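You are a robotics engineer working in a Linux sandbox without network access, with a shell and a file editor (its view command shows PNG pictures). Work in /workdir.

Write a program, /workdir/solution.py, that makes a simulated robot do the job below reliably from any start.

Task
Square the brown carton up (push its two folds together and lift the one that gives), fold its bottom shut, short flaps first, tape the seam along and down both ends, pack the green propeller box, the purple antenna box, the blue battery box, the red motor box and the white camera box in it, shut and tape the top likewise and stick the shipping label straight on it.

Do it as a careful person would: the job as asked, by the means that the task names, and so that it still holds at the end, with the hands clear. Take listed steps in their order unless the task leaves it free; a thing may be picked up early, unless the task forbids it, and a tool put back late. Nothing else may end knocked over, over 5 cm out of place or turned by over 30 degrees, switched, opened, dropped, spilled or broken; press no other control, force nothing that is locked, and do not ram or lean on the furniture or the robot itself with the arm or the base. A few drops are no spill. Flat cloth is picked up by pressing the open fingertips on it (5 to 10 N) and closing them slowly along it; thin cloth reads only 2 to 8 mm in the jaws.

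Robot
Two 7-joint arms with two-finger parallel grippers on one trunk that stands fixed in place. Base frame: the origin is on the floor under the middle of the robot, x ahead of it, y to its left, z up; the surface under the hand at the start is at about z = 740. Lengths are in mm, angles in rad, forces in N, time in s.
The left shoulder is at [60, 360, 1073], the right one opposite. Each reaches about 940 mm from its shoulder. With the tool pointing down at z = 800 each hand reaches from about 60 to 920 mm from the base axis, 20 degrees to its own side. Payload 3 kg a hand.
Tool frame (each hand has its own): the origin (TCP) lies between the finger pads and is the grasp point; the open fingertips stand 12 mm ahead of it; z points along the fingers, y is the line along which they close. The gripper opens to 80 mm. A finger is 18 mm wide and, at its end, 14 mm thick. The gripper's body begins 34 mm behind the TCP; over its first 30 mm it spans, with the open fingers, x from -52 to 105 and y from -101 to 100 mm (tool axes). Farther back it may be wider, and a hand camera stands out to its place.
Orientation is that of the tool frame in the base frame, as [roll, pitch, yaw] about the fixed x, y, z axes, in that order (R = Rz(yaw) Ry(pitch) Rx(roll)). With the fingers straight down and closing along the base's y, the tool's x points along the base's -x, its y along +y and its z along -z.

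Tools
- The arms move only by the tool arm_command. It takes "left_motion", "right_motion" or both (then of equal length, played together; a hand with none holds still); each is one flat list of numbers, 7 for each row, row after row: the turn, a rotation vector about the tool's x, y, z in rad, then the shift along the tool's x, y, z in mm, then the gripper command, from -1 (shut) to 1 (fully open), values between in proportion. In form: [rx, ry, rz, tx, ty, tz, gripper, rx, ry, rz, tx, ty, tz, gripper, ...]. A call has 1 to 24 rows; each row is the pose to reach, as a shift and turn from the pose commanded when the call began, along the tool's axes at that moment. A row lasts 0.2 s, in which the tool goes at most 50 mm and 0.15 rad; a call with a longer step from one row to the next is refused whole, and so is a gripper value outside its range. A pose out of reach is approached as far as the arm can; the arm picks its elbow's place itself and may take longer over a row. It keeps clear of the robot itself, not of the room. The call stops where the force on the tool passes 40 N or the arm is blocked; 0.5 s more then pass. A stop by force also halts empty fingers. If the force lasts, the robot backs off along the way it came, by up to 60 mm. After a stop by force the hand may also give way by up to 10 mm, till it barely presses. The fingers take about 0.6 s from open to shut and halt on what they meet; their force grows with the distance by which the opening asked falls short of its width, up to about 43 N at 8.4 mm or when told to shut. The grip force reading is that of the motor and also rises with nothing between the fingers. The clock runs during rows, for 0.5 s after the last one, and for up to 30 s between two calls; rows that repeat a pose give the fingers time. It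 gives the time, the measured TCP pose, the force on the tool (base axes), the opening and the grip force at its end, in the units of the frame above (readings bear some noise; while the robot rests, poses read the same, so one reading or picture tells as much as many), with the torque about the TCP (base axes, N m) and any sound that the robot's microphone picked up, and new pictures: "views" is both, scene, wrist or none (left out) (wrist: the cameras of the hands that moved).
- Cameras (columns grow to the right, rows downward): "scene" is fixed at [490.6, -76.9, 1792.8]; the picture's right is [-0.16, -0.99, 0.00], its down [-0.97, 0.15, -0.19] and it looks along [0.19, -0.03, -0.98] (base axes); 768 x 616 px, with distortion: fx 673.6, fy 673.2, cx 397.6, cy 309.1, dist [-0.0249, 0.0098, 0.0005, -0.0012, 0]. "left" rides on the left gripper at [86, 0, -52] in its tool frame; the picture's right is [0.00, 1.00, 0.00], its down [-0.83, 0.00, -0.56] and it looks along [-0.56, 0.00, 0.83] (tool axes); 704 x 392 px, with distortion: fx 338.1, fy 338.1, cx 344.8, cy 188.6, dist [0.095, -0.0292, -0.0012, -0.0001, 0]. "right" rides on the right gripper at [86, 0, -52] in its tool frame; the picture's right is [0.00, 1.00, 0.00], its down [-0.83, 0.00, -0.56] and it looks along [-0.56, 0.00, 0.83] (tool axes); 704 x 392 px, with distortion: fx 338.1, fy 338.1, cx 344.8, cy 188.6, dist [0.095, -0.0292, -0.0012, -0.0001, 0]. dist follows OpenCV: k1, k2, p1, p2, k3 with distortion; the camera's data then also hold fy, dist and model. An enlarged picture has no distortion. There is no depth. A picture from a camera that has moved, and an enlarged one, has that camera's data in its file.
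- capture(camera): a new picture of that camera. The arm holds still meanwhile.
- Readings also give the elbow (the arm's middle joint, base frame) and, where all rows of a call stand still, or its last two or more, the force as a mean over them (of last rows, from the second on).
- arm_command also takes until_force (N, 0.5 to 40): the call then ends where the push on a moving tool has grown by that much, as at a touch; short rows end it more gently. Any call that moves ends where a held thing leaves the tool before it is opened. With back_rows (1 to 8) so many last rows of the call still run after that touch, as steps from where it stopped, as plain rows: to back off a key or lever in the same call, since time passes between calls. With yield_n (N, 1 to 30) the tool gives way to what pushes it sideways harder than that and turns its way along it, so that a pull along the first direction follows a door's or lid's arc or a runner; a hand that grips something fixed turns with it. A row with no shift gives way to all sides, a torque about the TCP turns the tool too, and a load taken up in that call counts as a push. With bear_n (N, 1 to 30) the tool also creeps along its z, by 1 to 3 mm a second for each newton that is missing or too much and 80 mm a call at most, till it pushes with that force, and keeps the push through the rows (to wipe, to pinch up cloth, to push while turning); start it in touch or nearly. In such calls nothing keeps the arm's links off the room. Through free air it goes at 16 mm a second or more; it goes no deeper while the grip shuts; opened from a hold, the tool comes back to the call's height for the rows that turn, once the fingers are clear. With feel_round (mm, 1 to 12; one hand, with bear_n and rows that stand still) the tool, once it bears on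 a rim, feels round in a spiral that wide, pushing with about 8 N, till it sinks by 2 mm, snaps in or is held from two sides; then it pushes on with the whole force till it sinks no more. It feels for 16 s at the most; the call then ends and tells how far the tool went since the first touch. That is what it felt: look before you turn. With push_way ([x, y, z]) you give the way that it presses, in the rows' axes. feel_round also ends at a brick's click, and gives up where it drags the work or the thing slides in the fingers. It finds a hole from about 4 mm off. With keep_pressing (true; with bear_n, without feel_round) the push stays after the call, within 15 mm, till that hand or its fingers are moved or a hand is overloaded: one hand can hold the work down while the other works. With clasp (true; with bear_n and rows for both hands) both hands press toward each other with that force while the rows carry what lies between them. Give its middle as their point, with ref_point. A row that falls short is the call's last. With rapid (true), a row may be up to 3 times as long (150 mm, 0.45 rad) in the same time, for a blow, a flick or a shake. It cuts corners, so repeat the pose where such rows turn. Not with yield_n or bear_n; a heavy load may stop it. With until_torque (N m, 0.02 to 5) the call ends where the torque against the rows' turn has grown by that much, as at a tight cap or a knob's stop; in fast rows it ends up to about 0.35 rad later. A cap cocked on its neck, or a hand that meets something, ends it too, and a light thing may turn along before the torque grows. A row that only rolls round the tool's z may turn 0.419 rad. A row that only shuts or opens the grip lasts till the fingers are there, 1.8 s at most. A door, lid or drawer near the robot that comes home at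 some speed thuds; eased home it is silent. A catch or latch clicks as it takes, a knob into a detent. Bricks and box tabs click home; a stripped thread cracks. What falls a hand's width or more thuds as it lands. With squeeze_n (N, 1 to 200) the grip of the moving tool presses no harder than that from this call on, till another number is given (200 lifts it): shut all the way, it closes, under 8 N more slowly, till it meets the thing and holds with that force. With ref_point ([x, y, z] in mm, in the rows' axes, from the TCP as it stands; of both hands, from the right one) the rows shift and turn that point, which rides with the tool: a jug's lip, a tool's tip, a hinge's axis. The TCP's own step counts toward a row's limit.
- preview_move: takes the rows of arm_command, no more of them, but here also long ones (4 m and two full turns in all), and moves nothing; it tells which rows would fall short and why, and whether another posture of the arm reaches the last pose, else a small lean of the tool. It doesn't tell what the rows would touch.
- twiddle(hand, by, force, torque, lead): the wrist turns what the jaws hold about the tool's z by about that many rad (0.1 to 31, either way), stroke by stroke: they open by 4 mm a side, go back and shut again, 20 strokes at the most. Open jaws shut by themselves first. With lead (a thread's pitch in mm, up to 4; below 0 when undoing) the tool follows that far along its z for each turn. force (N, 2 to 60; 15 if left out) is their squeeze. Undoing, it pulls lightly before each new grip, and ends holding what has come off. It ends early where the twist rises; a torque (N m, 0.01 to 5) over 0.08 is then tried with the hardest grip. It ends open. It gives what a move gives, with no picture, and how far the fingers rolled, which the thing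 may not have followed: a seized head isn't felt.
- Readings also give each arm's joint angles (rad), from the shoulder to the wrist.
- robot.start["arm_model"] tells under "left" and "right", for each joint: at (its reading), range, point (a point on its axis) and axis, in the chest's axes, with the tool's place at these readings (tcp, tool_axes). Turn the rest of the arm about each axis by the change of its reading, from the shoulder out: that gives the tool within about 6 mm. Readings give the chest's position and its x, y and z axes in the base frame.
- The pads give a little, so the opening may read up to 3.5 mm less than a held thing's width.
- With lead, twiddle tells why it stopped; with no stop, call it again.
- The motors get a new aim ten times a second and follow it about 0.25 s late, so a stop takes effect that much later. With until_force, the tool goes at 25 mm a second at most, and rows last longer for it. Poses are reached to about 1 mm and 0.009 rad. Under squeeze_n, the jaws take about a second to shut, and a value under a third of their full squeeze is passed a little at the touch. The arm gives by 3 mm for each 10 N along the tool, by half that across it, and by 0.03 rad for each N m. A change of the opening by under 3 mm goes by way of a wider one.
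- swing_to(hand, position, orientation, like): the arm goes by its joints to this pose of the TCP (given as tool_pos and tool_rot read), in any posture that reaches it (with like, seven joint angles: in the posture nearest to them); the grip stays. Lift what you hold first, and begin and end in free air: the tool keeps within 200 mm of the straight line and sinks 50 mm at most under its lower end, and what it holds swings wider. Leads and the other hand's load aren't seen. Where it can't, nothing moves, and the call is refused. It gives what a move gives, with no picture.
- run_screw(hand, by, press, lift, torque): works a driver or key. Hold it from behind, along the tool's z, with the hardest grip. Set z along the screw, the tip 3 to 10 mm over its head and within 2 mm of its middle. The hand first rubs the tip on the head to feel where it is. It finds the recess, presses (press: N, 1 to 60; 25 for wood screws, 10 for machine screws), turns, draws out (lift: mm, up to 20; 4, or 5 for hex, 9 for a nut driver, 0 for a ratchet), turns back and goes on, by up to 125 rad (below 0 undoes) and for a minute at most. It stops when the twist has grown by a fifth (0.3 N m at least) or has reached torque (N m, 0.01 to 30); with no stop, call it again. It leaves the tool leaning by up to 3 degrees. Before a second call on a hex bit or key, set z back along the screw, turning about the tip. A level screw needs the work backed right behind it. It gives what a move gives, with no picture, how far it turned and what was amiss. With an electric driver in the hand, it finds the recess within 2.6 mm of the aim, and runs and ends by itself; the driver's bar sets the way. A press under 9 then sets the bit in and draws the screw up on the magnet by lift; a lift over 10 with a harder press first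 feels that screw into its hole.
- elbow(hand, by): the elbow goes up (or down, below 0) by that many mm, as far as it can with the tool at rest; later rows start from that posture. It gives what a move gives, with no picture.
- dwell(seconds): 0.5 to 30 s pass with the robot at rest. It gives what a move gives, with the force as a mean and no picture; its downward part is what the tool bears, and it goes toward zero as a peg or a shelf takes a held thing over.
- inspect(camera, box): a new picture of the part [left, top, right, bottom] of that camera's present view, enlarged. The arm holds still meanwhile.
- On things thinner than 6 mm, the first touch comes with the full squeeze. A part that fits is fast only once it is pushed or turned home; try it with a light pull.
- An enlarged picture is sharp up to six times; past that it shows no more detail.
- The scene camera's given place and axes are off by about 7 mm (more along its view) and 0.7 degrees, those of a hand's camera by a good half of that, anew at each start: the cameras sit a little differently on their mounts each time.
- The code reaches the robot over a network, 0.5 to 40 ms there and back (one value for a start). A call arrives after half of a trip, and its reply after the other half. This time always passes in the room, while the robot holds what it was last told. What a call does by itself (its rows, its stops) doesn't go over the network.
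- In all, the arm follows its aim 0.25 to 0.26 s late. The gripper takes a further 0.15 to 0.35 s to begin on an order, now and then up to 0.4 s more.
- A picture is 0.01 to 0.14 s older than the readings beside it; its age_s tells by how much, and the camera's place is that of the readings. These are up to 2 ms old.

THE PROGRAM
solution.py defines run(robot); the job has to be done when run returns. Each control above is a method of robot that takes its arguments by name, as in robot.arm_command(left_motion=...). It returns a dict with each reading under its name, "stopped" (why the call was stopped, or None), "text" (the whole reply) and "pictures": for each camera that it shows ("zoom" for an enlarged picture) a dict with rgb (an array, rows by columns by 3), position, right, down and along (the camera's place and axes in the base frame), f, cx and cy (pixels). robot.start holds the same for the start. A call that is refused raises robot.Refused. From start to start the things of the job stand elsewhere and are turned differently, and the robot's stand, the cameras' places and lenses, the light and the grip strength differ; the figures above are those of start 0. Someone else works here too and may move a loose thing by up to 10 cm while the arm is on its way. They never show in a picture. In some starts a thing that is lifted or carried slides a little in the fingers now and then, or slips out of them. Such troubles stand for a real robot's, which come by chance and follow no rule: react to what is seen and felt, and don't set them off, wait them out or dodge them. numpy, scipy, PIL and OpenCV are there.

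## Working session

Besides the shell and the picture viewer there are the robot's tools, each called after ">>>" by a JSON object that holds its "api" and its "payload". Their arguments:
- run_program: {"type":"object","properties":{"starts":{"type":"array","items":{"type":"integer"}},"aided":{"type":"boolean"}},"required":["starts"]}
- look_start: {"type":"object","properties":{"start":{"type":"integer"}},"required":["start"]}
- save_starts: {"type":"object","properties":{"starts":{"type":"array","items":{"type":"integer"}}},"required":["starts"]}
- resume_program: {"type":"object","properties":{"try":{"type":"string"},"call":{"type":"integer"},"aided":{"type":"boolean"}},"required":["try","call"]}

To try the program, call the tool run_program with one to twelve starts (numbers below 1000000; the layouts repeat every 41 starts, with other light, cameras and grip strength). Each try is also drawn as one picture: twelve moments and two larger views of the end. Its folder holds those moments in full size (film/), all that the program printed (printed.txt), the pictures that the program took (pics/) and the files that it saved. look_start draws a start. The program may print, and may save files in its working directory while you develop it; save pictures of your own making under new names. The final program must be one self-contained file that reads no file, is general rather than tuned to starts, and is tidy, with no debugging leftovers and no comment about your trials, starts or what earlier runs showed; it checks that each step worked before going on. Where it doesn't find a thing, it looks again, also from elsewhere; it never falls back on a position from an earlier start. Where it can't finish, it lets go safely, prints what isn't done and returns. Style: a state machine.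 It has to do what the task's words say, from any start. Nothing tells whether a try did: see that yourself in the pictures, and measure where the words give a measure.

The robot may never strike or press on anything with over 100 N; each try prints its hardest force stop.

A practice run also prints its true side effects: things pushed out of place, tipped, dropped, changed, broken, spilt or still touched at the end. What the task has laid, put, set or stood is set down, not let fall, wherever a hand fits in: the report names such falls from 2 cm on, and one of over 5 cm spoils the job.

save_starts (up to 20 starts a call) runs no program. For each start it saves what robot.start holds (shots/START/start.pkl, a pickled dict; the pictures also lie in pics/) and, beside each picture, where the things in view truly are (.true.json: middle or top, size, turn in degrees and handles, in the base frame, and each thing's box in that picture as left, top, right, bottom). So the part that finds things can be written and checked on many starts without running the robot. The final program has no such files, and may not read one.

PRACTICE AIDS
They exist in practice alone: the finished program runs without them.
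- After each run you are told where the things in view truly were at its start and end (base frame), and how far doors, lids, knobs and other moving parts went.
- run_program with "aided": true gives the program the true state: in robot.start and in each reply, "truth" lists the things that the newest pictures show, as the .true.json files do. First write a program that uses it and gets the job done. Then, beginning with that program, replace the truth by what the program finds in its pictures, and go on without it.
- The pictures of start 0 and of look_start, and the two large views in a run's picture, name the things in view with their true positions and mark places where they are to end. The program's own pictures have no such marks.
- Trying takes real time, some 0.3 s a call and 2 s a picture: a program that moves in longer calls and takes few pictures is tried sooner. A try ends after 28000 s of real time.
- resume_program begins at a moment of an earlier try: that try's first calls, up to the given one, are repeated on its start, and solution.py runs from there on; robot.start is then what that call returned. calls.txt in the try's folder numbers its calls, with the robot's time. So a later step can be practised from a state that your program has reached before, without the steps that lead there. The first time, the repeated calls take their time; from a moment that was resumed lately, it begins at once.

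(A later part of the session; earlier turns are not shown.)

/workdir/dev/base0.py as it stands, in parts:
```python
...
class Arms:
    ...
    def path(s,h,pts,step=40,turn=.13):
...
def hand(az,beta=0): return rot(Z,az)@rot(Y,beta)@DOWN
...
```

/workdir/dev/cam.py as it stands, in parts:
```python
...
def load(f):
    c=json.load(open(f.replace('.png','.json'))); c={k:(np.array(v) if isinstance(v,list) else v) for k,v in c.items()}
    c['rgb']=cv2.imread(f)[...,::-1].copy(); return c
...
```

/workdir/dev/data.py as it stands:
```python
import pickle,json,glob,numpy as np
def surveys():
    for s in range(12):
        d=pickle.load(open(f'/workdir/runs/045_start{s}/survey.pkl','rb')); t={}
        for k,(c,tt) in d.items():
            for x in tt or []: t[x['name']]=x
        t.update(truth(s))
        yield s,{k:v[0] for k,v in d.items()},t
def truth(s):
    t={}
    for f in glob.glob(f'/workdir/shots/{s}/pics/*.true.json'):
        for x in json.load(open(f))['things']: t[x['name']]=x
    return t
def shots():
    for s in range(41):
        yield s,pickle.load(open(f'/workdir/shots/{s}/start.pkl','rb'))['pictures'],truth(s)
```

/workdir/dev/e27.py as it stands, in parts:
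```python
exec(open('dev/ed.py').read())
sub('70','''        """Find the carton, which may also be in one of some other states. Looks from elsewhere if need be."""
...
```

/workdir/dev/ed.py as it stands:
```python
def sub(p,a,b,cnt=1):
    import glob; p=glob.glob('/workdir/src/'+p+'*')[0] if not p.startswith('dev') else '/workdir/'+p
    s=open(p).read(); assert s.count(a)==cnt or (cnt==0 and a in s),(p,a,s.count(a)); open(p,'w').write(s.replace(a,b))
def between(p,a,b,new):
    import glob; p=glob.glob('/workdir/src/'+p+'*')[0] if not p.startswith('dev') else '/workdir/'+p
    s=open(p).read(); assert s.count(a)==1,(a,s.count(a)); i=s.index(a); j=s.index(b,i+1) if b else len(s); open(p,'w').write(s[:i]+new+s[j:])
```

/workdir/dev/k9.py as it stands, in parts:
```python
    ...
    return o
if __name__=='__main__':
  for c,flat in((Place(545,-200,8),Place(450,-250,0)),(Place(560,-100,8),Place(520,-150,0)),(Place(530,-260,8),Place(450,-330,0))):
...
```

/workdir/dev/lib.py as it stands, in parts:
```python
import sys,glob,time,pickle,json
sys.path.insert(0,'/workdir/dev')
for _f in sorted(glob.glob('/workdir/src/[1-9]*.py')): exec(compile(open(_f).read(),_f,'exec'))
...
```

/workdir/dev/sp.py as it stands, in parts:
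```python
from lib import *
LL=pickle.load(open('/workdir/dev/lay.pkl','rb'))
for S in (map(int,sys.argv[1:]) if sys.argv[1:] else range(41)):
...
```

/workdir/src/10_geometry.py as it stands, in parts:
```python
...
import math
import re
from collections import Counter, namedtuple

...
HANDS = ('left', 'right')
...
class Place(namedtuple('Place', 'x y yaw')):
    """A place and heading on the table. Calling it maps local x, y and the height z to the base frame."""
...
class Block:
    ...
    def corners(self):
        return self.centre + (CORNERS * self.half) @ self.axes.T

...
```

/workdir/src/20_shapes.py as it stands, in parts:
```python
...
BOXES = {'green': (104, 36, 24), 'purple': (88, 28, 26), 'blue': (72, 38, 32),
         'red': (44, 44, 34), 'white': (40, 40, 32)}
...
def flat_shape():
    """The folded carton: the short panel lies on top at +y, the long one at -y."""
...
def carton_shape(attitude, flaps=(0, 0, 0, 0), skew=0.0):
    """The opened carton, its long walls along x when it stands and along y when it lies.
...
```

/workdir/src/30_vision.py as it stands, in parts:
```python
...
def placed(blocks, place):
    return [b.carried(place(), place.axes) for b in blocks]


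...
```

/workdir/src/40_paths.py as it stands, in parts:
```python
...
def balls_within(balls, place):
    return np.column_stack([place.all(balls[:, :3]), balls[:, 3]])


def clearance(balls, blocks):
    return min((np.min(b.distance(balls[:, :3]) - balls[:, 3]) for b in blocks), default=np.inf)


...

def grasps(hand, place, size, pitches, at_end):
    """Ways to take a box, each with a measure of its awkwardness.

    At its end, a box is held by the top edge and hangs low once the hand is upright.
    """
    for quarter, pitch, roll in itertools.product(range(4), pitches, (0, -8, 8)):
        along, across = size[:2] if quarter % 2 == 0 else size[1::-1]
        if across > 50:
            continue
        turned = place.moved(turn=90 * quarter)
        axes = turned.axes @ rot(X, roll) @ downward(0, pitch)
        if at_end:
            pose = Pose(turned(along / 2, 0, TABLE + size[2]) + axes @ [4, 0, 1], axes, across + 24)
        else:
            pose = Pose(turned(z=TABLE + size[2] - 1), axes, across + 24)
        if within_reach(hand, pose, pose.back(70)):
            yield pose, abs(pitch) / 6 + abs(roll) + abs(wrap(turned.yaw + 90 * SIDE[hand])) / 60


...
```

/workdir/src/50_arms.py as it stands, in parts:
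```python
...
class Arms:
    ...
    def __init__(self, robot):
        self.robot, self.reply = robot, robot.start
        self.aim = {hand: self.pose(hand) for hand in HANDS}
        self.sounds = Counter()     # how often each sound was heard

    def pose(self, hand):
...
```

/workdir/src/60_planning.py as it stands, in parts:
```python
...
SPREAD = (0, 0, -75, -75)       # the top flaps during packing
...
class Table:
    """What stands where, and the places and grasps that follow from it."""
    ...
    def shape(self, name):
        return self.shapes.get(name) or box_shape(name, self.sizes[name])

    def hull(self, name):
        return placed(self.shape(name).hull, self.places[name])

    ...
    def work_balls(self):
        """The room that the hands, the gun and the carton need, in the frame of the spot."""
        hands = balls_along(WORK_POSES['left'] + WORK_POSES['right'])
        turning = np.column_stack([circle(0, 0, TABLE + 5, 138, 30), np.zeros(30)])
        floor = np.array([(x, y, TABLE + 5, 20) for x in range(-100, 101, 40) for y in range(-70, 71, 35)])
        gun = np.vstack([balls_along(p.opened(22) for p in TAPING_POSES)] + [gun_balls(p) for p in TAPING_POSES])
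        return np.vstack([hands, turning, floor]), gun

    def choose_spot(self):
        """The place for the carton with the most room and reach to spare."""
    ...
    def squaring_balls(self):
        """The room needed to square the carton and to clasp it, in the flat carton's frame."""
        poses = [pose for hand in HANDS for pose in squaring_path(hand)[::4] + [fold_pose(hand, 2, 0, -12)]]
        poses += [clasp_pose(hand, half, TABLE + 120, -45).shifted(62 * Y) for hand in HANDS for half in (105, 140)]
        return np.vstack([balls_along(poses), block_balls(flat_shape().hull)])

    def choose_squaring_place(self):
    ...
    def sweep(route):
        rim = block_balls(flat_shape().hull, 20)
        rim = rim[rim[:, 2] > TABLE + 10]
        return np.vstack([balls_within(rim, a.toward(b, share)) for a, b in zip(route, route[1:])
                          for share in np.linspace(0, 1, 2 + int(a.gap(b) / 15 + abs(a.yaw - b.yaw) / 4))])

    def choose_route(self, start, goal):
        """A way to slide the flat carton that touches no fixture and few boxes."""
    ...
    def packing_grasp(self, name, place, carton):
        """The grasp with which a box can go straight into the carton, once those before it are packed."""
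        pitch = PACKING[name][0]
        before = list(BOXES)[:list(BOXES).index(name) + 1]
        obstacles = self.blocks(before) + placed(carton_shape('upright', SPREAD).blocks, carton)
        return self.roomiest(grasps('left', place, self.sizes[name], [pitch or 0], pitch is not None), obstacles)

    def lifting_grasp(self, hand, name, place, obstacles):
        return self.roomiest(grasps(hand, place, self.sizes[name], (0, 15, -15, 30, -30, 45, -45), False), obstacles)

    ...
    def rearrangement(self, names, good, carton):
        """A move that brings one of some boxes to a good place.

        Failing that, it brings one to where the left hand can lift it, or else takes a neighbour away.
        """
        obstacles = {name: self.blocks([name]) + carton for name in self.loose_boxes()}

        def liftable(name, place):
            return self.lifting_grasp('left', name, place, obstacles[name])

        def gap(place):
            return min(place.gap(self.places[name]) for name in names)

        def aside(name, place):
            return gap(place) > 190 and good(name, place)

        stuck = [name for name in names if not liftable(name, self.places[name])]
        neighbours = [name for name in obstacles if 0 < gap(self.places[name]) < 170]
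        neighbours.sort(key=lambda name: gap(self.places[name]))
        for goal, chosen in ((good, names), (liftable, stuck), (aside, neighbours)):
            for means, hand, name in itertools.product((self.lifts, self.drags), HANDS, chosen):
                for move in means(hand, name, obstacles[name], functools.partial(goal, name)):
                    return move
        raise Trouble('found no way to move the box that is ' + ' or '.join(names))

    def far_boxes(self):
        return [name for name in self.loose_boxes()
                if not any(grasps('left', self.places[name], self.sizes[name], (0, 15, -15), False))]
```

```bash
cd /workdir; export OMP_NUM_THREADS=1; cat > /tmp/e.py <<'E'
exec(open('dev/ed.py').read())
sub('10','import re\n','')
sub('50',"        self.sounds = Counter()     # how often each sound was heard\n",'')
sub('50',"""            self.sounds.update(re.findall(r'\\w+', ' '.join(re.findall(r'^heard:(.*)', self.reply['text'], re.M))))\n""",'')
E
python /tmp/e.py; cat dev/lib.py; cat > dev/mv.py <<'E'
"""list the planned moves of boxes for layouts"""
import sys; sys.path.insert(0,'/workdir/dev')
from lib import *
import time, os
LL=pickle.load(open('/workdir/dev/lay.pkl','rb'))
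cache='/workdir/dev/spots.pkl'
SP=pickle.load(open(cache,'rb')) if os.path.exists(cache) else {}
def setup(S):
    L=LL[S]; T=Table(); T.edge=L['edge']
    for k in (*T.shapes,*BOXES): T.places[k]=Place(*L[k])
    if S not in SP:
        T.choose_spot(); SP[S]=(tuple(T.spot),tuple(T.choose_squaring_place())); pickle.dump(SP,open(cache,'wb'))
    T.spot=Place(*SP[S][0]); return T,Place(*SP[S][1]),Place(*L['flat'])
def fmt(m,T): return '%s:%s%s%s->%s'%(m.name,m.hand[0],'' if m.lifted else ' DRAG',np.round(T.places[m.name]).astype(int).tolist(),np.round(m.place).astype(int).tolist())
if __name__=='__main__':
  for S in [int(a) for a in sys.argv[1:]] or range(41):
    T,sq,flat=setup(S); out=[]; t0=time.time()
    try:
        for i in range(20):
            route=T.choose_route(flat,sq)
            needed=np.vstack([balls_within(np.vstack(T.work_balls()),T.spot),T.sweep(route),balls_within(T.squaring_balls(),sq)])
            room=lambda n,p: clearance(needed,placed(T.shape(n).hull,p))
            names=[n for n in BOXES if room(n,T.places[n])<8 or n in T.far_boxes()]
            if not names: break
            m=T.rearrangement(names,lambda n,p: room(n,p)>25 and T.packing_grasp(n,p,T.spot),placed(flat_shape().hull,flat))
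            out.append(fmt(m,T)); T.places[m.name]=m.place
        out.append('|')
        cb=placed(carton_shape('upright',SPREAD).blocks,T.spot)
        for n in BOXES:
            for i in range(8):
                if T.packing_grasp(n,T.places[n],T.spot): break
                m=T.rearrangement([n],lambda b,p:T.packing_grasp(b,p,T.spot),cb); out.append(fmt(m,T)); T.places[m.name]=m.place
            del T.places[n]
    except Trouble as e: out.append('TROUBLE %s'%e)
    print(S,'%.0fs'%(time.time()-t0),' '.join(out).replace(', ',','),flush=True)
E
timeout 570 python dev/mv.py > /tmp/mv.txt; grep -c . /tmp/mv.txt; grep 'DRAG\|TROUBLE' /tmp/mv.txt
```

```text
import sys,glob,time,pickle,json
sys.path.insert(0,'/workdir/dev')
for _f in sorted(glob.glob('/workdir/src/[1-9]*.py')): exec(compile(open(_f).read(),_f,'exec'))
from data import *
np.set_printoptions(precision=2,suppress=True,linewidth=200)
CT=np.column_stack([[0,1,0],unit([-.827,0,-.562]),unit([-.562,0,.827])])
def draw(view,lines,im=None,col=(0,255,255),sc=2):
    if im is None: im=cv2.resize(view.rgb[...,::-1],None,fx=sc,fy=sc,interpolation=cv2.INTER_CUBIC)
    for p in view.project(np.asarray(lines).reshape(-1,3)):
        if np.abs(p).max()<5000: cv2.circle(im,tuple(((p+.5)*sc*8-4).astype(int)),8,col,-1,cv2.LINE_AA,3)
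    return im
def drawfit(view,shape,place,im=None,col=(0,255,255),sc=2):
    w,s=visible_edges(view,shape,place)
    return draw(view,place()+points_on(shape.lines,w,s)@place.axes.T,im,col,sc)
import os
def calib(s):
    f=f'/workdir/dev/cal/{s}.pkl'
    if not os.path.exists(f):
        os.makedirs('/workdir/dev/cal',exist_ok=True); d=pickle.load(open(f'/workdir/shots/{s}/start.pkl','rb')); out={}
        for h in HANDS:
            o=np.array(d[h+'_tool_pos']); R=Rotation.from_euler('xyz',d[h+'_tool_rot']).as_matrix()
            out[h]=calibrate(View(d['pictures'][h]),o,R,d[h+'_opening'])
        pickle.dump(out,open(f,'wb'))
    return pickle.load(open(f,'rb'))
def mkview(pic,s,h,op=80,cal=True):
    v=View(pic); R=v.axes@CT.T; o=v.eye-R@[86.42,-.08,-51.85]
    if cal:
        c=calib(s)[h]; v.eye=v.eye+R@c[0]; v.axes=rot(v.axes[:,2],c[1])@v.axes
    v.cover([b.carried(o,R) for b in finger_blocks(op)]); return v
def woodof(views):
    P=np.array([(x,y,TABLE) for x in range(420,800,10) for y in range(-650,300,10)],float); T=[]
    for v in views:
        i=v.index(v.project(P)); T.append(v.tones()[:,i[0],i[1]][:,v.valid[i]])
    w=np.median(np.hstack(T),axis=1)
    for v in views: v.wood=w
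    return w
def sviews(s,P,cal=True):
    V={k:mkview(P[k],s,k.strip('2'),cal=cal) for k in('left','left2','right','right2')}
    for h in HANDS: woodof([V[h],V[h+'2']])
    return V
def tplace(t,name):
    for k,v in t.items():
        if k.startswith(name): return Place(*v['centre'][:2],v['yaw']+(0 if 'gun' in k else 90))
def err(f,tp,per=360):
    if f is None: return 'NONE'
    return '%5.1f %5.1f %5.1f e%.2f c%.2f s%.2f'%(*(f.place.xy-tp.xy),wrap(f.place.yaw-tp.yaw,per),f.edges,f.colour,f.seen)
def tflat(t):
    if 'brown carton' in t: return Place(*t['brown carton']['centre'][:2],t['brown carton']['yaw']+90).moved(0,-75)
    v=t['brown carton inside']; return Place(*v['top'][:2],v['yaw']+90).moved(45,-75)
41
1 5s white:l[583,-107,-24]->[560,50,-45] | green:l[738,-28,7]->[510,125,45] purple:l DRAG[760,58,177]->[735,33,177] blue:r[705,-115,-15]->[460,100,-360]
2 3s | green:l[529,105,-13]->[480,85,-360] purple:l DRAG[655,175,165]->[563,137,165] blue:l DRAG[669,-17,258]->[694,-42,258]
6 10s red:l[544,-91,177]->[410,90,180] green:r[786,-232,96]->[510,190,45] | blue:l[721,-19,-16]->[510,40,-90] purple:l DRAG[767,82,186]->[725,40,186]
8 5s red:l[428,-16,263]->[355,10,270] | green:l[651,-9,158]->[355,110,180] purple:l DRAG[594,162,184]->[569,137,184]
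9 2s green:l[527,-60,196]->[385,70,180] | purple:l DRAG[641,121,-10]->[549,159,-10]
10 2s | blue:l DRAG[684,34,122]->[726,-8,122] white:l[535,108,194]->[535,115,225]
11 2s white:l[640,-106,-56]->[685,-50,45] | purple:l DRAG[577,123,-22]->[564,155,-22]
12 4s purple:l[502,-27,77]->[410,110,90] | green:l[754,2,4]->[510,210,45] blue:l DRAG[567,115,173]->[602,115,173] white:l[642,25,165]->[635,35,135]
13 3s red:l[603,18,207]->[485,185,225] | purple:l DRAG[771,205,158]->[729,163,158]
16 11s blue:l[649,18,9]->[405,165,0] white:l[529,68,-14]->[330,90,-45] | green:l DRAG[695,103,-4]->[663,90,-4] green:l[663,90,-4]->[405,265,0] purple:l DRAG[676,160,-5]->[701,135,-5] red:l[588,163,257]->[580,165,270]
17 2s green:l[504,88,72]->[435,140,90] | blue:l DRAG[767,91,72]->[742,66,72]
18 6s blue:l[502,-38,105]->[410,135,90] red:l[422,-38,20]->[460,235,45] | green:l DRAG[722,-1,92]->[747,24,92] purple:l DRAG[620,120,20]->[620,60,20]
19 10s green:l[616,9,65]->[410,110,90] red:l[481,-16,-69]->[460,235,-45] | purple:l DRAG[683,130,-19]->[670,98,-19] purple:l[670,98,-19]->[460,110,-45] blue:l DRAG[740,-18,78]->[717,-73,78]
20 11s red:l[563,6,181]->[560,130,180] | blue:l[771,11,-2]->[710,-45,-135] purple:l[680,88,7]->[535,230,0] green:l DRAG[804,122,-88]->[749,99,-88]
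21 5s blue:l[382,27,-47]->[355,75,-45] red:l[518,18,5]->[505,125,0] white:l[620,-10,73]->[405,150,45] | green:l[617,77,212]->[580,50,225] purple:l DRAG[625,169,170]->[600,144,170]
22 3s green:l[492,54,74]->[374,155,90] | blue:l DRAG[661,44,118]->[604,183,118] red:l[792,-2,262]->[624,130,180]
23 11s blue:l[633,-9,130]->[435,200,135] red:l[547,70,13]->[360,100,0] white:l[550,-28,186]->[460,300,225] | green:l[662,89,-27]->[435,400,0] purple:l DRAG[615,186,173]->[580,186,173]
24 4s | green:l[596,94,260]->[435,15,270] red:l DRAG[536,-5,-68]->[578,37,-68]
26 4s blue:l[623,-10,-57]->[380,105,-45] red:l[476,39,214]->[330,30,225] | purple:l DRAG[679,179,195]->[654,154,195]
27 4s blue:l[674,11,59]->[660,65,0] | green:l[796,81,9]->[510,165,0] red:l DRAG[547,69,122]->[589,111,122]
28 1s | red:l[604,4,208]->[610,15,225] white:l DRAG[790,227,203]->[690,227,203]
29 2s | purple:l[701,188,-14]->[704,170,0] blue:l DRAG[560,65,152]->[615,88,152]
30 4s | green:l[703,35,-14]->[510,185,45] purple:l DRAG[688,111,-3]->[675,79,-3] blue:l[568,59,190]->[485,85,315] white:l[582,131,-31]->[560,135,-45]
31 5s red:l[482,29,-80]->[418,165,-90] | green:l[709,157,27]->[443,265,0] blue:l DRAG[656,60,77]->[691,60,77] white:l[587,89,-70]->[593,115,-45]
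33 3s red:l[473,22,24]->[380,35,45] | green:l DRAG[635,177,179]->[593,135,179] purple:l[480,182,184]->[405,210,180] blue:l[591,31,-10]->[605,35,0]
36 3s red:l[495,-44,-22]->[380,20,-45] | green:l DRAG[650,-68,91]->[663,-36,91] blue:l DRAG[776,61,-4]->[676,61,-4] white:l[571,-34,146]->[580,-5,135]
38 3s blue:l[534,26,242]->[355,165,270] | purple:l DRAG[627,233,181]->[604,178,181]
39 8s green:l[547,46,166]->[410,95,180] red:r[795,-121,-33]->[460,195,-45] | purple:l DRAG[724,121,210]->[692,108,210] purple:l[692,108,210]->[435,95,180] blue:l[714,3,-13]->[685,45,-360]
```

```bash
cd /workdir; export OMP_NUM_THREADS=1; cp -r src /tmp/src_bak1; cat > /tmp/e.py <<'E'
exec(open('dev/ed.py').read())
sub('60',"""        for goal, chosen in ((good, names), (liftable, stuck), (aside, neighbours)):
            for means, hand, name in itertools.product((self.lifts, self.drags), HANDS, chosen):
""","""        for means, (goal, chosen) in itertools.product((self.lifts, self.drags),
                                                       ((good, names), (liftable, stuck), (aside, neighbours))):
            for hand, name in itertools.product(HANDS, chosen):
""")
sub('40',"def grasps(hand, place, size, pitches, at_end):","def grasps(hand, place, size, pitches, at_end, rolls=(0, -8, 8)):")
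sub('40',"in itertools.product(range(4), pitches, (0, -8, 8)):","in itertools.product(range(4), pitches, rolls):")
sub('60',"(0, 15, -15, 30, -30, 45, -45), False), obstacles)","(0, 15, -15, 30, -30, 45, -45), False, (0,-8,8,-15,15,-22,22)), obstacles)")
E
python /tmp/e.py; timeout 570 python dev/mv.py > /tmp/mv2.txt; grep -c . /tmp/mv2.txt; grep 'DRAG\|TROUBLE' /tmp/mv2.txt; grep -o ':[lr]' /tmp/mv.txt | wc -l;  grep -o ':[lr]' /tmp/mv2.txt | wc -l
```

```text
41
10 5s | red:l[686,132,189]->[535,215,225] white:l[535,108,194]->[510,115,225] blue:l DRAG[684,34,122]->[726,-8,122]
16 11s blue:l[649,18,9]->[405,165,0] white:l[529,68,-14]->[330,90,-45] | red:l[588,163,257]->[430,265,270] green:l DRAG[695,103,-4]->[603,65,-4] purple:l[676,160,-5]->[655,115,-90]
17 3s green:l[504,88,72]->[435,140,90] | red:l[648,109,-32]->[560,90,-45] blue:l DRAG[767,91,72]->[742,66,72]
18 12s blue:l[502,-38,105]->[410,135,90] red:l[422,-38,20]->[460,235,45] | white:l[655,7,158]->[360,35,180] purple:l[620,120,20]->[435,335,45] green:l DRAG[722,-1,92]->[747,24,92]
19 8s green:l[616,9,65]->[410,110,90] red:l[481,-16,-69]->[460,235,-45] | purple:l[683,130,-19]->[485,110,-45] blue:l DRAG[740,-18,78]->[717,-73,78]
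20 9s red:l[563,6,181]->[560,130,180] | blue:l[771,11,-2]->[710,-45,-135] purple:l[680,88,7]->[535,230,0] white:l[669,180,261]->[560,330,225] green:l DRAG[804,122,-88]->[749,99,-88]
22 7s green:l[492,54,74]->[374,155,90] | red:l[792,-2,262]->[399,105,225] blue:l DRAG[661,44,118]->[604,183,118]
24 8s | green:l[596,94,260]->[435,15,270] white:l[467,144,147]->[435,165,135] red:l DRAG[536,-5,-68]->[578,37,-68]
28 3s | red:l[604,4,208]->[610,15,225] white:l DRAG[790,227,203]->[690,227,203]
29 7s | purple:l[701,188,-14]->[704,170,0] white:l[555,158,-10]->[554,270,0] red:l[682,35,221]->[729,-30,225] blue:l DRAG[560,65,152]->[615,88,152]
33 7s red:l[473,22,24]->[380,35,45] | blue:l[591,31,-10]->[655,-40,45] purple:l[480,182,184]->[405,210,180] green:l DRAG[635,177,179]->[593,135,179]
36 7s red:l[495,-44,-22]->[380,20,-45] | white:l[571,-34,146]->[380,120,180] green:l DRAG[650,-68,91]->[663,-36,91] blue:l DRAG[776,61,-4]->[676,61,-4]
39 16s green:l[547,46,166]->[410,95,180] red:r[795,-121,-33]->[460,195,-45] | blue:l[714,3,-13]->[460,70,-360] white:l[569,125,248]->[385,145,225] purple:l DRAG[724,121,210]->[692,108,210] purple:l[692,108,210]->[460,320,225]
128
138
```

```bash
cd /workdir; export OMP_NUM_THREADS=1; cat > dev/pl.py <<'E'
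import sys; sys.path.insert(0,'/workdir/dev')
from mv import *
ims=[]
COL={'green':(0,160,0),'purple':(160,0,160),'blue':(255,0,0),'red':(0,0,255),'white':(150,150,150)}
for S in [int(a) for a in sys.argv[1:]]:
    T,sq,flat=setup(S); im=np.full((400,480,3),255,np.uint8); sc=.62
    P=lambda p:(np.column_stack([(420-p[:,1])*sc,(1000-p[:,0])*sc])).astype(np.int32)
    for n in T.places:
        for b in T.hull(n): cv2.polylines(im,[cv2.convexHull(P(b.corners()))],True,COL.get(n,(0,0,0)),2 if n in COL else 1)
    for b in placed(carton_shape('upright',SPREAD).blocks,T.spot): cv2.polylines(im,[cv2.convexHull(P(b.corners()))],True,(0,100,160),1)
    cv2.putText(im,str(S),(5,20),0,.7,(0,0,0),2); ims.append(im)
while len(ims)%4: ims.append(ims[0]*0)
cv2.imwrite('/tmp/pl.png',np.vstack([np.hstack(ims[i:i+4]) for i in range(0,len(ims),4)]))
E
python dev/pl.py 10 17 18 19 20 22 24 28 29 33 36 39
```

```text
(no output)
```

View /tmp/pl.png

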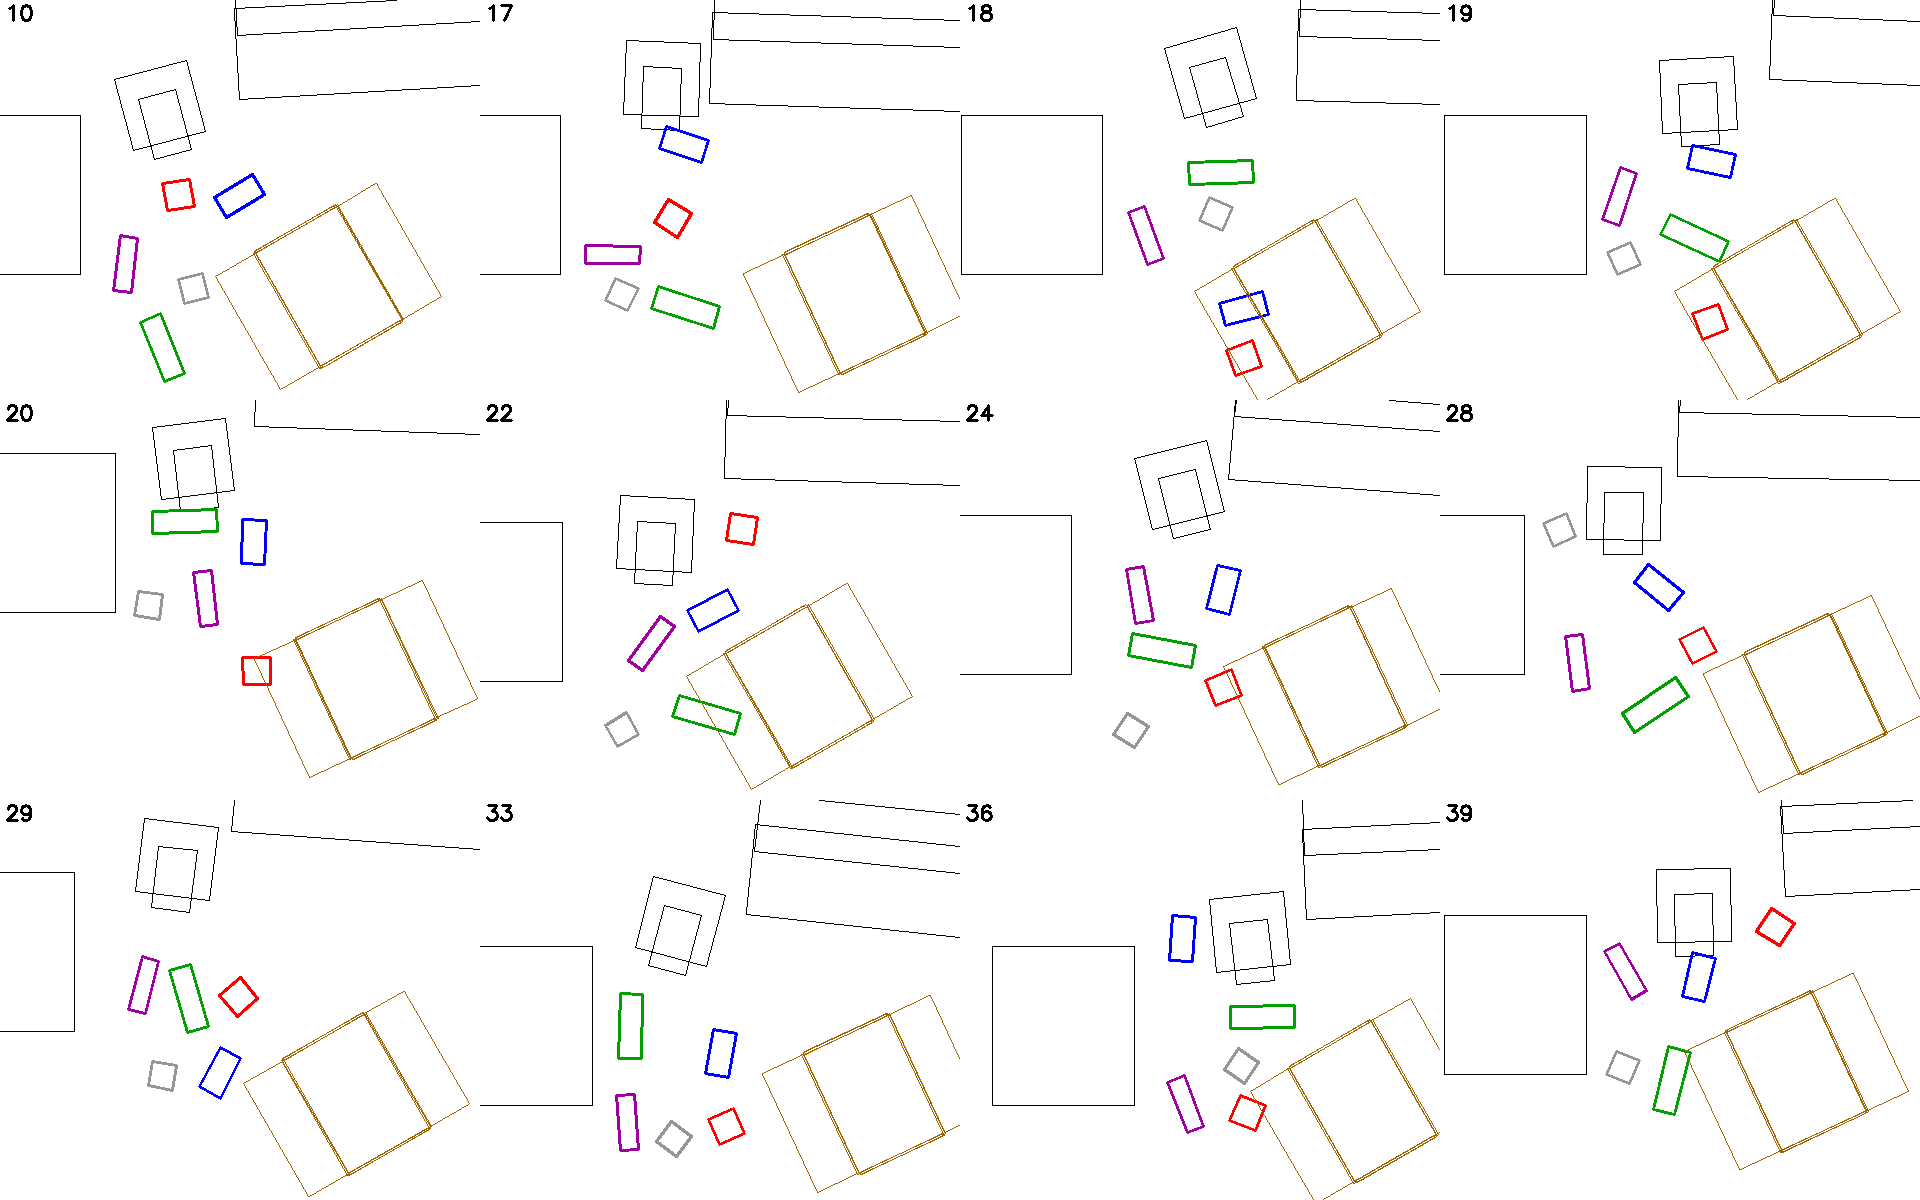

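```bash
cd /workdir; for r in runs/0[45]*; do [ -f $r/log.txt ] && grep -H 'MOVE.*False' $r/log.txt; done | cut -c1-150; grep -A22 'MOVE.*False' runs/054_start21/log.txt | cut -c1-260 | sed -E 's/ q\[[^]]*\]//' | head -60
```

```text
runs/053_start0/log.txt:   MOVE green left False [508.1, 98.0, 778.4] [543.2, 116.9, 166.8] cpu 0.9
runs/054_start13/log.txt:   MOVE green left False [789.2, 149.0, 776.0] [751.2, 149.0, -5.8] cpu 0.5
runs/054_start21/log.txt:   MOVE purple left False [625.9, 171.2, 778.0] [599.0, 144.3, 169.2] cpu 0.9
runs/054_start21/log.txt:   MOVE purple left False [620.7, 163.5, 778.0] [593.8, 136.7, 169.3] cpu 0.9
runs/054_start21/log.txt:   MOVE purple left False [618.6, 159.0, 778.0] [591.7, 132.1, 168.8] cpu 0.9
runs/054_start21/log.txt:   MOVE purple left False [619.1, 156.7, 778.0] [592.2, 129.8, 169.1] cpu 1.1
runs/054_start3/log.txt:   MOVE purple left False [624.2, 96.1, 778.0] [597.4, 69.2, 8.7] cpu 1.0
runs/054_start3/log.txt:   MOVE purple left False [621.9, 96.8, 778.0] [607.4, 61.7, 8.7] cpu 0.9
runs/054_start32/log.txt:   MOVE purple right False [895.2, -93.8, 780.8] [789.2, 14.4, 38.1] cpu 0.8
runs/054_start36/log.txt:   MOVE green left False [647.3, -69.4, 776.0] [661.9, -34.3, 91.0] cpu 0.7
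runs/054_start36/log.txt:   MOVE green left False [660.5, -48.3, 778.4] [683.6, -19.2, 90.8] cpu 0.7
runs/054_start36/log.txt:   MOVE blue left False [776.4, 62.7, 784.0] [673.4, 62.7, -3.7] cpu 0.8
   MOVE purple left False [625.9, 171.2, 778.0] [599.0, 144.3, 169.2] cpu 0.9
272 t502  pack:2006>rearrange:1630>rest:1597>travel:1509>travel:1232 | R [498.9, -578.6, 1108.0] F[-0.1, 0.0, 0.1] o79.9
273 t503  pack:2006>rearrange:1631>reach_for:1587>travel:1509>travel:1227>rise:1200 | L [562.9, -166.2, 1040.8] F[-1.2, 0.0, -1.3] o79.7
274 t507  pack:2006>rearrange:1631>reach_for:1587>travel:1509>travel:1232 | L [624.1, 169.7, 846.1] F[-0.6, 0.1, 0.9] o4.4
275 t507 capture pack:2006>rearrange:1631>reach_for:1588>find:1577>look:739>capture:732 left
     sure [625.3, 167.4, 169.3] e0.76 c0.89 s1.00
     sure [625.3, 167.4, 169.3] e0.76 c0.89 s1.00
     sure [625.3, 167.4, 169.3] e0.76 c0.89 s1.00
     sure [625.3, 167.4, 169.3] e0.76 c0.89 s1.00
     rec purple True [625.3, 167.4, 169.3] err [0.3, -1.6, -0.7] cpu 0.2 true ([625.0, 169.0, 753.0], 170.0, 0)
276 t508  pack:2006>rearrange:1641>press_and_slide:1620 | L [629.7, 172.2, 790.8] F[-0.1, 0.0, 1.2] o4.4
277 t510  pack:2006>rearrange:1641>press_and_slide:1621>touch:1180 | L [630.0, 170.8, 778.3] F[-0.9, -0.3, -0.7] o4.4 STOP stopped in row 7 (left hand): the force on the tool changed by as much as was asked; the comm
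278 t512  pack:2006>rearrange:1641>press_and_slide:1624>bear:1185 | L [601.0, 146.4, 778.1] F[0.6, 0.6, 3.3] o4.4
279 t513  pack:2006>rearrange:1641>press_and_slide:1625 | L [601.1, 146.5, 808.2] F[-0.3, 0.0, -0.2] o4.4
280 t515  pack:2006>rearrange:1643 | L [601.6, 147.6, 870.4] F[-0.2, -0.2, -0.4] o80.2
281 t515 capture pack:2006>rearrange:1644>find:1577>look:739>capture:732 left
     sure [618.5, 161.4, 169.3] e0.69 c0.98 s1.00
     sure [618.5, 161.4, 169.3] e0.69 c0.98 s1.00
     sure [618.5, 161.4, 169.3] e0.69 c0.98 s1.00
     sure [618.5, 161.4, 169.3] e0.69 c0.98 s1.00
     rec purple True [618.5, 161.4, 169.3] err [-0.5, 0.4, 0.3] cpu 0.2 true ([619.0, 161.0, 753.0], 169.0, 0)
STATE pack call 281 t 515
282 t516  pack:1993>pictures_from:1512>travel:1509>travel:1227>rise:1200 | L [601.8, 145.4, 1038.0] F[-0.3, -0.5, -1.1] o80.2
--
   MOVE purple left False [620.7, 163.5, 778.0] [593.8, 136.7, 169.3] cpu 0.9
286 t525  pack:2006>rearrange:1630>rest:1597>travel:1509>travel:1227>rise:1200 | R [536.6, -442.7, 1039.7] F[0.3, 0.3, 0.1] o79.9
287 t530  pack:2006>rearrange:1630>rest:1597>travel:1509>travel:1232 | R [498.9, -578.9, 1107.4] F[0.5, 0.3, 0.2] o79.9
288 t531  pack:2006>rearrange:1631>reach_for:1587>travel:1509>travel:1227>rise:1200 | L [554.4, -162.5, 1039.0] F[-0.5, 0.3, 1.3] o80.2
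289 t535  pack:2006>rearrange:1631>reach_for:1587>travel:1509>travel:1232 | L [619.8, 167.3, 850.1] F[-0.4, 0.1, 1.2] o4.5
290 t535 capture pack:2006>rearrange:1631>reach_for:1588>find:1577>look:739>capture:732 left
     sure [619.2, 160.6, 169.1] e0.76 c0.90 s1.00
     sure [619.2, 160.6, 169.1] e0.76 c0.90 s1.00
     sure [619.2, 160.6, 169.1] e0.76 c0.90 s1.00
     sure [619.2, 160.6, 169.1] e0.76 c0.90 s1.00
     rec purple True [619.2, 160.6, 169.1] err [0.2, -0.4, 0.1] cpu 0.2 true ([619.0, 161.0, 753.0], 169.0, 0)
291 t536  pack:2006>rearrange:1641>press_and_slide:1620 | L [620.6, 161.9, 789.2] F[-0.8, -0.3, -0.8] o4.5
292 t538  pack:2006>rearrange:1641>press_and_slide:1621>touch:1180 | L [619.2, 161.4, 778.2] F[0.2, -0.1, 0.3] o4.5 STOP stopped in row 6 (left hand): the force on the tool changed by as much as was asked; the comm
293 t540  pack:2006>rearrange:1641>press_and_slide:1624>bear:1185 | L [596.3, 138.9, 777.9] F[0.7, 0.1, 4.8] o4.5
294 t541  pack:2006>rearrange:1641>press_and_slide:1625 | L [598.9, 137.6, 808.7] F[0.0, 0.8, 0.3] o4.5
295 t542  pack:2006>rearrange:1643 | L [594.1, 141.2, 869.1] F[-0.1, -0.1, -0.5] o79.7
296 t542 capture pack:2006>rearrange:1644>find:1577>look:739>capture:732 left
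     sure [609.2, 149.2, 169.4] e0.21 c0.24 s1.00
     sure [616.5, 156.9, 168.8] e0.73 c0.98 s1.00
     sure [616.5, 156.9, 168.8] e0.73 c0.98 s1.00
     sure [616.5, 156.9, 168.8] e0.73 c0.98 s1.00
     rec purple True [616.5, 156.9, 168.8] err [-0.5, 0.9, -0.2] cpu 0.4 true ([617.0, 156.0, 753.0], 169.0, 0)
STATE pack call 296 t 542
--
   MOVE purple left False [618.6, 159.0, 778.0] [591.7, 132.1, 168.8] cpu 0.9
301 t553  pack:2006>rearrange:1630>rest:1597>travel:1509>travel:1227>rise:1200 | R [539.0, -440.2, 1038.3] F[0.3, -0.3, -0.5] o79.9
302 t558  pack:2006>rearrange:1630>rest:1597>travel:1509>travel:1232 | R [497.9, -580.5, 1111.4] F[-1.2, -0.7, -0.3] o79.9
303 t559  pack:2006>rearrange:1631>reach_for:1587>travel:1509>travel:1227>rise:1200 | L [560.1, -167.2, 1038.9] F[-0.3, -0.9, -0.2] o79.7
304 t563  pack:2006>rearrange:1631>reach_for:1587>travel:1509>travel:1232 | L [620.4, 158.1, 847.3] F[-0.7, 0.3, 0.6] o3.1
305 t563 capture pack:2006>rearrange:1631>reach_for:1588>find:1577>look:739>capture:732 left
     sure [616.9, 154.6, 169.1] e0.76 c0.88 s1.00
     sure [616.9, 154.6, 169.1] e0.76 c0.88 s1.00
     sure [616.9, 154.6, 169.1] e0.76 c0.88 s1.00
     sure [616.9, 154.6, 169.1] e0.76 c0.88 s1.00
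     rec purple True [616.9, 154.6, 169.1] err [-0.1, -1.4, 0.1] cpu 0.2 true ([617.0, 156.0, 753.0], 169.0, 0)
306 t564  pack:2006>rearrange:1641>press_and_slide:1620 | L [619.5, 157.0, 790.9] F[-0.6, 0.5, -0.3] o3.1
```

```bash
cd /workdir; for r in 054_start3 054_start13 054_start32 054_start36 053_start0; do echo == $r; grep -A24 'MOVE.*False' runs/$r/log.txt | grep 'MOVE\|press_and\|rec \|TROUBLE' | sed -E 's/ q\[[^]]*\]//; s/ [a-z_]+:[0-9]+>[^|]*>/ /; s/STOP.*as was asked.*/ASKED/' | cut -c1-170; done
```

```text
== 054_start3
   MOVE purple left False [624.2, 96.1, 778.0] [597.4, 69.2, 8.7] cpu 1.0
     rec purple True [620.8, 94.0, 8.7] err [0.8, 0.0, 0.7] cpu 0.2 true ([620.0, 94.0, 753.0], 8.0, 0)
252 t489  press_and_slide:1620 | L [622.9, 96.3, 789.0] F[-0.4, -0.1, 0.5] o3.0
253 t491  touch:1180 | L [623.3, 97.1, 778.2] F[0.5, -0.8, 0.7] o3.0 ASKED
254 t493  bear:1185 | L [606.3, 79.0, 778.1] F[-0.5, 0.0, 0.5] o3.1 STOP stopped in row 7 (left hand): the force on the tool passed its limit at 40 N (the readings are fr
TROUBLE pack Trouble('stopped in row 7 (left hand): the force on the tool passed its limit at 40 N (the readings are from after the stop); the commanded pose is now the m
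   MOVE purple left False [621.9, 96.8, 778.0] [607.4, 61.7, 8.7] cpu 0.9
     rec purple True [618.9, 89.5, 8.1] err [-0.1, 0.5, 0.1] cpu 0.3 true ([619.0, 89.0, 753.0], 8.0, 0)
269 t523  press_and_slide:1620 | L [620.6, 92.1, 789.6] F[0.4, 0.0, 0.1] o3.7
270 t525  touch:1180 | L [621.0, 93.6, 778.3] F[0.2, 0.1, 0.2] o3.7 ASKED
271 t527  bear:1185 | L [608.0, 63.8, 777.9] F[0.9, 2.4, 6.1] o3.8
272 t527  press_and_slide:1625 | L [606.0, 62.7, 805.7] F[1.1, 0.2, -1.1] o3.9
     rec purple True [616.9, 80.7, 7.6] err [0.9, 0.7, -0.4] cpu 0.2 true ([616.0, 80.0, 753.0], 8.0, 0)
== 054_start13
   MOVE green left False [789.2, 149.0, 776.0] [751.2, 149.0, -5.8] cpu 0.5
     rec green True [785.9, 150.0, -5.5] err [-0.1, 1.0, 0.5] cpu 0.2 true ([786.0, 149.0, 752.0], -6.0, 0)
231 t451  press_and_slide:1620 | L [788.9, 153.7, 787.1] F[0.2, 0.3, -0.1] o3.3
232 t453  touch:1180 | L [788.2, 151.9, 776.1] F[0.6, 0.6, -0.7] o3.4 ASKED
233 t455  bear:1185 | L [754.8, 150.3, 776.2] F[1.0, -0.6, 4.6] o3.3
234 t456  press_and_slide:1625 | L [753.7, 149.4, 801.5] F[0.3, 0.4, -1.2] o3.3
     rec green True [755.3, 146.5, -5.8] err [0.3, 0.5, 0.2] cpu 0.3 true ([755.0, 146.0, 752.0], -6.0, 0)
== 054_start32
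   MOVE purple right False [895.2, -93.8, 780.8] [789.2, 14.4, 38.1] cpu 0.8
     rec purple True [889.7, -96.7, 37.1] err [0.7, 0.3, 0.1] cpu 0.2 true ([889.0, -97.0, 753.0], 217.0, 0)
59 t118  press_and_slide:1620 | R [890.5, -99.1, 791.0] F[-0.2, 0.1, 0.7] o4.1
60 t120  touch:1180 | R [891.8, -99.8, 770.3] F[0.4, 0.3, -0.1] o4.1
TROUBLE clear Trouble('the fingers found nothing to press on')
   MOVE purple right True [889.7, -96.7, 765.0] [458.0, 155.0, 0.0] cpu 1.4
== 054_start36
   MOVE green left False [647.3, -69.4, 776.0] [661.9, -34.3, 91.0] cpu 0.7
     rec green True [649.4, -67.9, 91.5] err [-0.6, 0.1, 0.5] cpu 0.2 true ([650.0, -68.0, 752.0], 91.0, 0)
222 t436  press_and_slide:1620 | L [647.4, -69.9, 787.4] F[0.0, -0.3, -0.3] o3.9
223 t438  touch:1180 | L [647.9, -69.5, 776.3] F[1.1, -0.2, 0.6] o3.9 ASKED
224 t440  bear:1185 | L [660.7, -38.0, 776.0] F[0.1, -3.2, 5.6] o3.8
225 t441  press_and_slide:1625 | L [660.9, -36.5, 803.7] F[-0.2, 1.2, -0.3] o3.9
     rec green True [658.8, -44.0, 90.8] err [-0.2, 0.0, -0.2] cpu 0.2 true ([659.0, -44.0, 752.0], 91.0, 0)
   MOVE green left False [660.5, -48.3, 778.4] [683.6, -19.2, 90.8] cpu 0.7
     rec green True [658.8, -44.0, 90.6] err [-0.2, -0.0, -0.4] cpu 0.3 true ([659.0, -44.0, 752.0], 91.0, 0)
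237 t463  press_and_slide:1620 | L [661.6, -48.3, 791.4] F[-0.6, 0.4, 1.4] o4.1
238 t465  touch:1180 | L [661.9, -48.7, 778.5] F[0.8, -0.2, 0.1] o4.1 ASKED
239 t467  bear:1185 | L [685.0, -24.2, 778.5] F[-0.3, -1.3, 3.9] o4.2
240 t468  press_and_slide:1625 | L [685.4, -23.3, 805.8] F[0.1, 0.1, -0.3] o4.3
     rec green True [681.5, -19.8, 91.3] err [-1.5, 0.2, 0.3] cpu 0.2 true ([683.0, -20.0, 752.0], 91.0, 0)
   MOVE blue left False [776.4, 62.7, 784.0] [673.4, 62.7, -3.7] cpu 0.8
     rec blue True [775.0, 61.7, -3.6] err [-1.0, 0.7, 0.4] cpu 0.2 true ([776.0, 61.0, 756.0], -4.0, 0)
294 t562  press_and_slide:1620 | L [778.6, 61.1, 796.5] F[0.0, -0.9, -0.2] o4.7
295 t563  touch:1180 | L [778.4, 61.8, 784.3] F[0.1, -0.1, 0.3] o4.7 ASKED
296 t566  bear:1185 | L [676.1, 63.1, 784.2] F[1.8, -0.3, 4.7] o4.3
297 t567  press_and_slide:1625 | L [675.0, 62.7, 810.7] F[0.3, 0.1, -1.5] o4.9
     rec blue True [674.1, 63.0, -3.3] err [-0.9, 1.0, 0.7] cpu 0.3 true ([675.0, 62.0, 756.0], -4.0, 0)
== 053_start0
   MOVE green left False [508.1, 98.0, 778.4] [543.2, 116.9, 166.8] cpu 0.9
     rec green True [510.4, 104.1, 166.8] err [-0.6, 0.1, -0.2] cpu 0.2 true ([511.0, 104.0, 752.0], -13.0, 0)
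210 t409  press_and_slide:1587 | L [508.6, 98.3, 790.5] F[-0.9, -0.4, 1.0] o4.5
211 t410  touch:1171 | L [510.3, 96.3, 778.5] F[0.1, 0.1, -0.3] o4.5 ASKED
212 t412  bear:1176 | L [540.5, 112.0, 778.3] F[-1.3, 0.3, 4.1] o4.4
213 t413  press_and_slide:1592 | L [540.9, 112.8, 806.4] F[0.9, 0.2, 0.4] o4.5
     rec green True [540.2, 119.1, 166.8] err [-0.8, 0.1, -0.2] cpu 0.3 true ([541.0, 119.0, 752.0], -13.0, 0)
```

```bash
cd /workdir; cat dev/build.py; ls dev; cat dev/x1.py | head -30
```

```text
"""build.py [final] [stop=state:n] [max=n] [resume=runs/xxx:call]"""
import sys,glob,json
o=dict(a.split('=') if '=' in a else (a,1) for a in sys.argv[1:])
s=''.join(open(f).read()+('\n' if i else '\n') for i,f in enumerate(sorted(glob.glob('/workdir/src/[1-9]*.py'))))
import re
s=re.sub(r'\n{4,}','\n\n\n',s).rstrip('\n')+'\n'
if 'final' not in o:
    saved=[]; first=0
    if 'resume' in o:
        for one in o['resume'].split(','):
            d,c=one.split(':'); first=int(c)
            if not d.startswith('runs'): d='runs/'+d
            x=[x for x in map(json.loads,open(f'/workdir/{d}/states.jsonl')) if x[0]==first][0 if 'firststate' in o else -1]
            if 'state' in o: x[1]=o['state']
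            saved.append(x)
    if 'exp' in o: s+='\n'+open('/workdir/dev/'+o['exp']).read()
    st=o.get('stop','none:1').split(':')
    s+=f"\nSAVED={saved!r}\nFIRST_CALL={first}\nSTOP_AT=[{st[0]!r},{int(st[1]) if len(st)>1 else 1}]\nMAX_TROUBLE={int(o.get('max',99))}\n"+open('/workdir/dev/wrap.py').read()
open('/workdir/solution.py','w').write(s); compile(s,'solution.py','exec'); print(len(s.splitlines()),'lines')
E.pkl
base0.py
build.py
cal
cam.py
data.py
e1.py
e10.py
e11.py
e12.py
e13.py
e14.py
e15.py
e16.py
e17.py
e18.py
e19.py
e2.py
e20.py
e21.py
e22.py
e23.py
e24.py
e25.py
e26.py
e27.py
e3.py
e4.py
e5.py
e6.py
e7.py
e8.py
e9.py
ed.py
elb.py
jl.py
k1.py
k10.py
k11.py
k2.py
k3.py
k4.py
k5.py
k6.py
k7.py
k8.py
k9.py
kin.py
lay.pkl
lg.sh
lib.py
m0.png
m1.png
m2.png
m3.png
m4.png
mk.py
mock.py
mockset.py
mont.py
mv.py
o1.txt
o2.txt
p1.py
p2.py
p3.py
p4.py
p5.py
pic.py
pl.py
pr.sh
q.sh
rv.py
s.sh
sp.py
spots.pkl
t1.py
t2.py
t3.py
t4.py
t5.py
tab.py
tp.py
v.png
v2.png
wrap.py
x1.py
def exp(self):
    g = self.table.places['gun']
    for k, (az, pitch, d, x) in enumerate(((g.yaw, -34, 230, 90), (g.yaw + 90, -10, 200, 110))):
        axes = downward(az, pitch)
        look = unit(np.array([-.56, 0, .83]))
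        pose = Pose(g(x, -20, TABLE + 29) - axes @ (CAMERA + unit([-.62, 0, .78]) * d), axes, 80)
        self.arms.travel({'right': drawn_in('right', pose)})
        v = self.eyes.look('right')
        xs, ys = np.meshgrid(np.arange(-60, 180, .3), np.arange(80, -90, -.3))
        for z in (54, 2):
            px = v.project(g.all(np.stack([xs, ys, np.full_like(xs, TABLE + z)], -1))).astype(np.float32)
            im = cv2.remap(v.rgb, px[..., 0], px[..., 1], cv2.INTER_CUBIC)
            for x in range(-60, 180, 20):
                for y in range(-80, 81, 20): cv2.circle(im, (int((x + 60) / .3), int((80 - y) / .3)), 2, (0, 255, 255) if x and y else (0, 0, 255), -1)
            cv2.imwrite(f'gun{k}_{z}.png', im[..., ::-1])
    raise _Stop
Job.exp = exp
```

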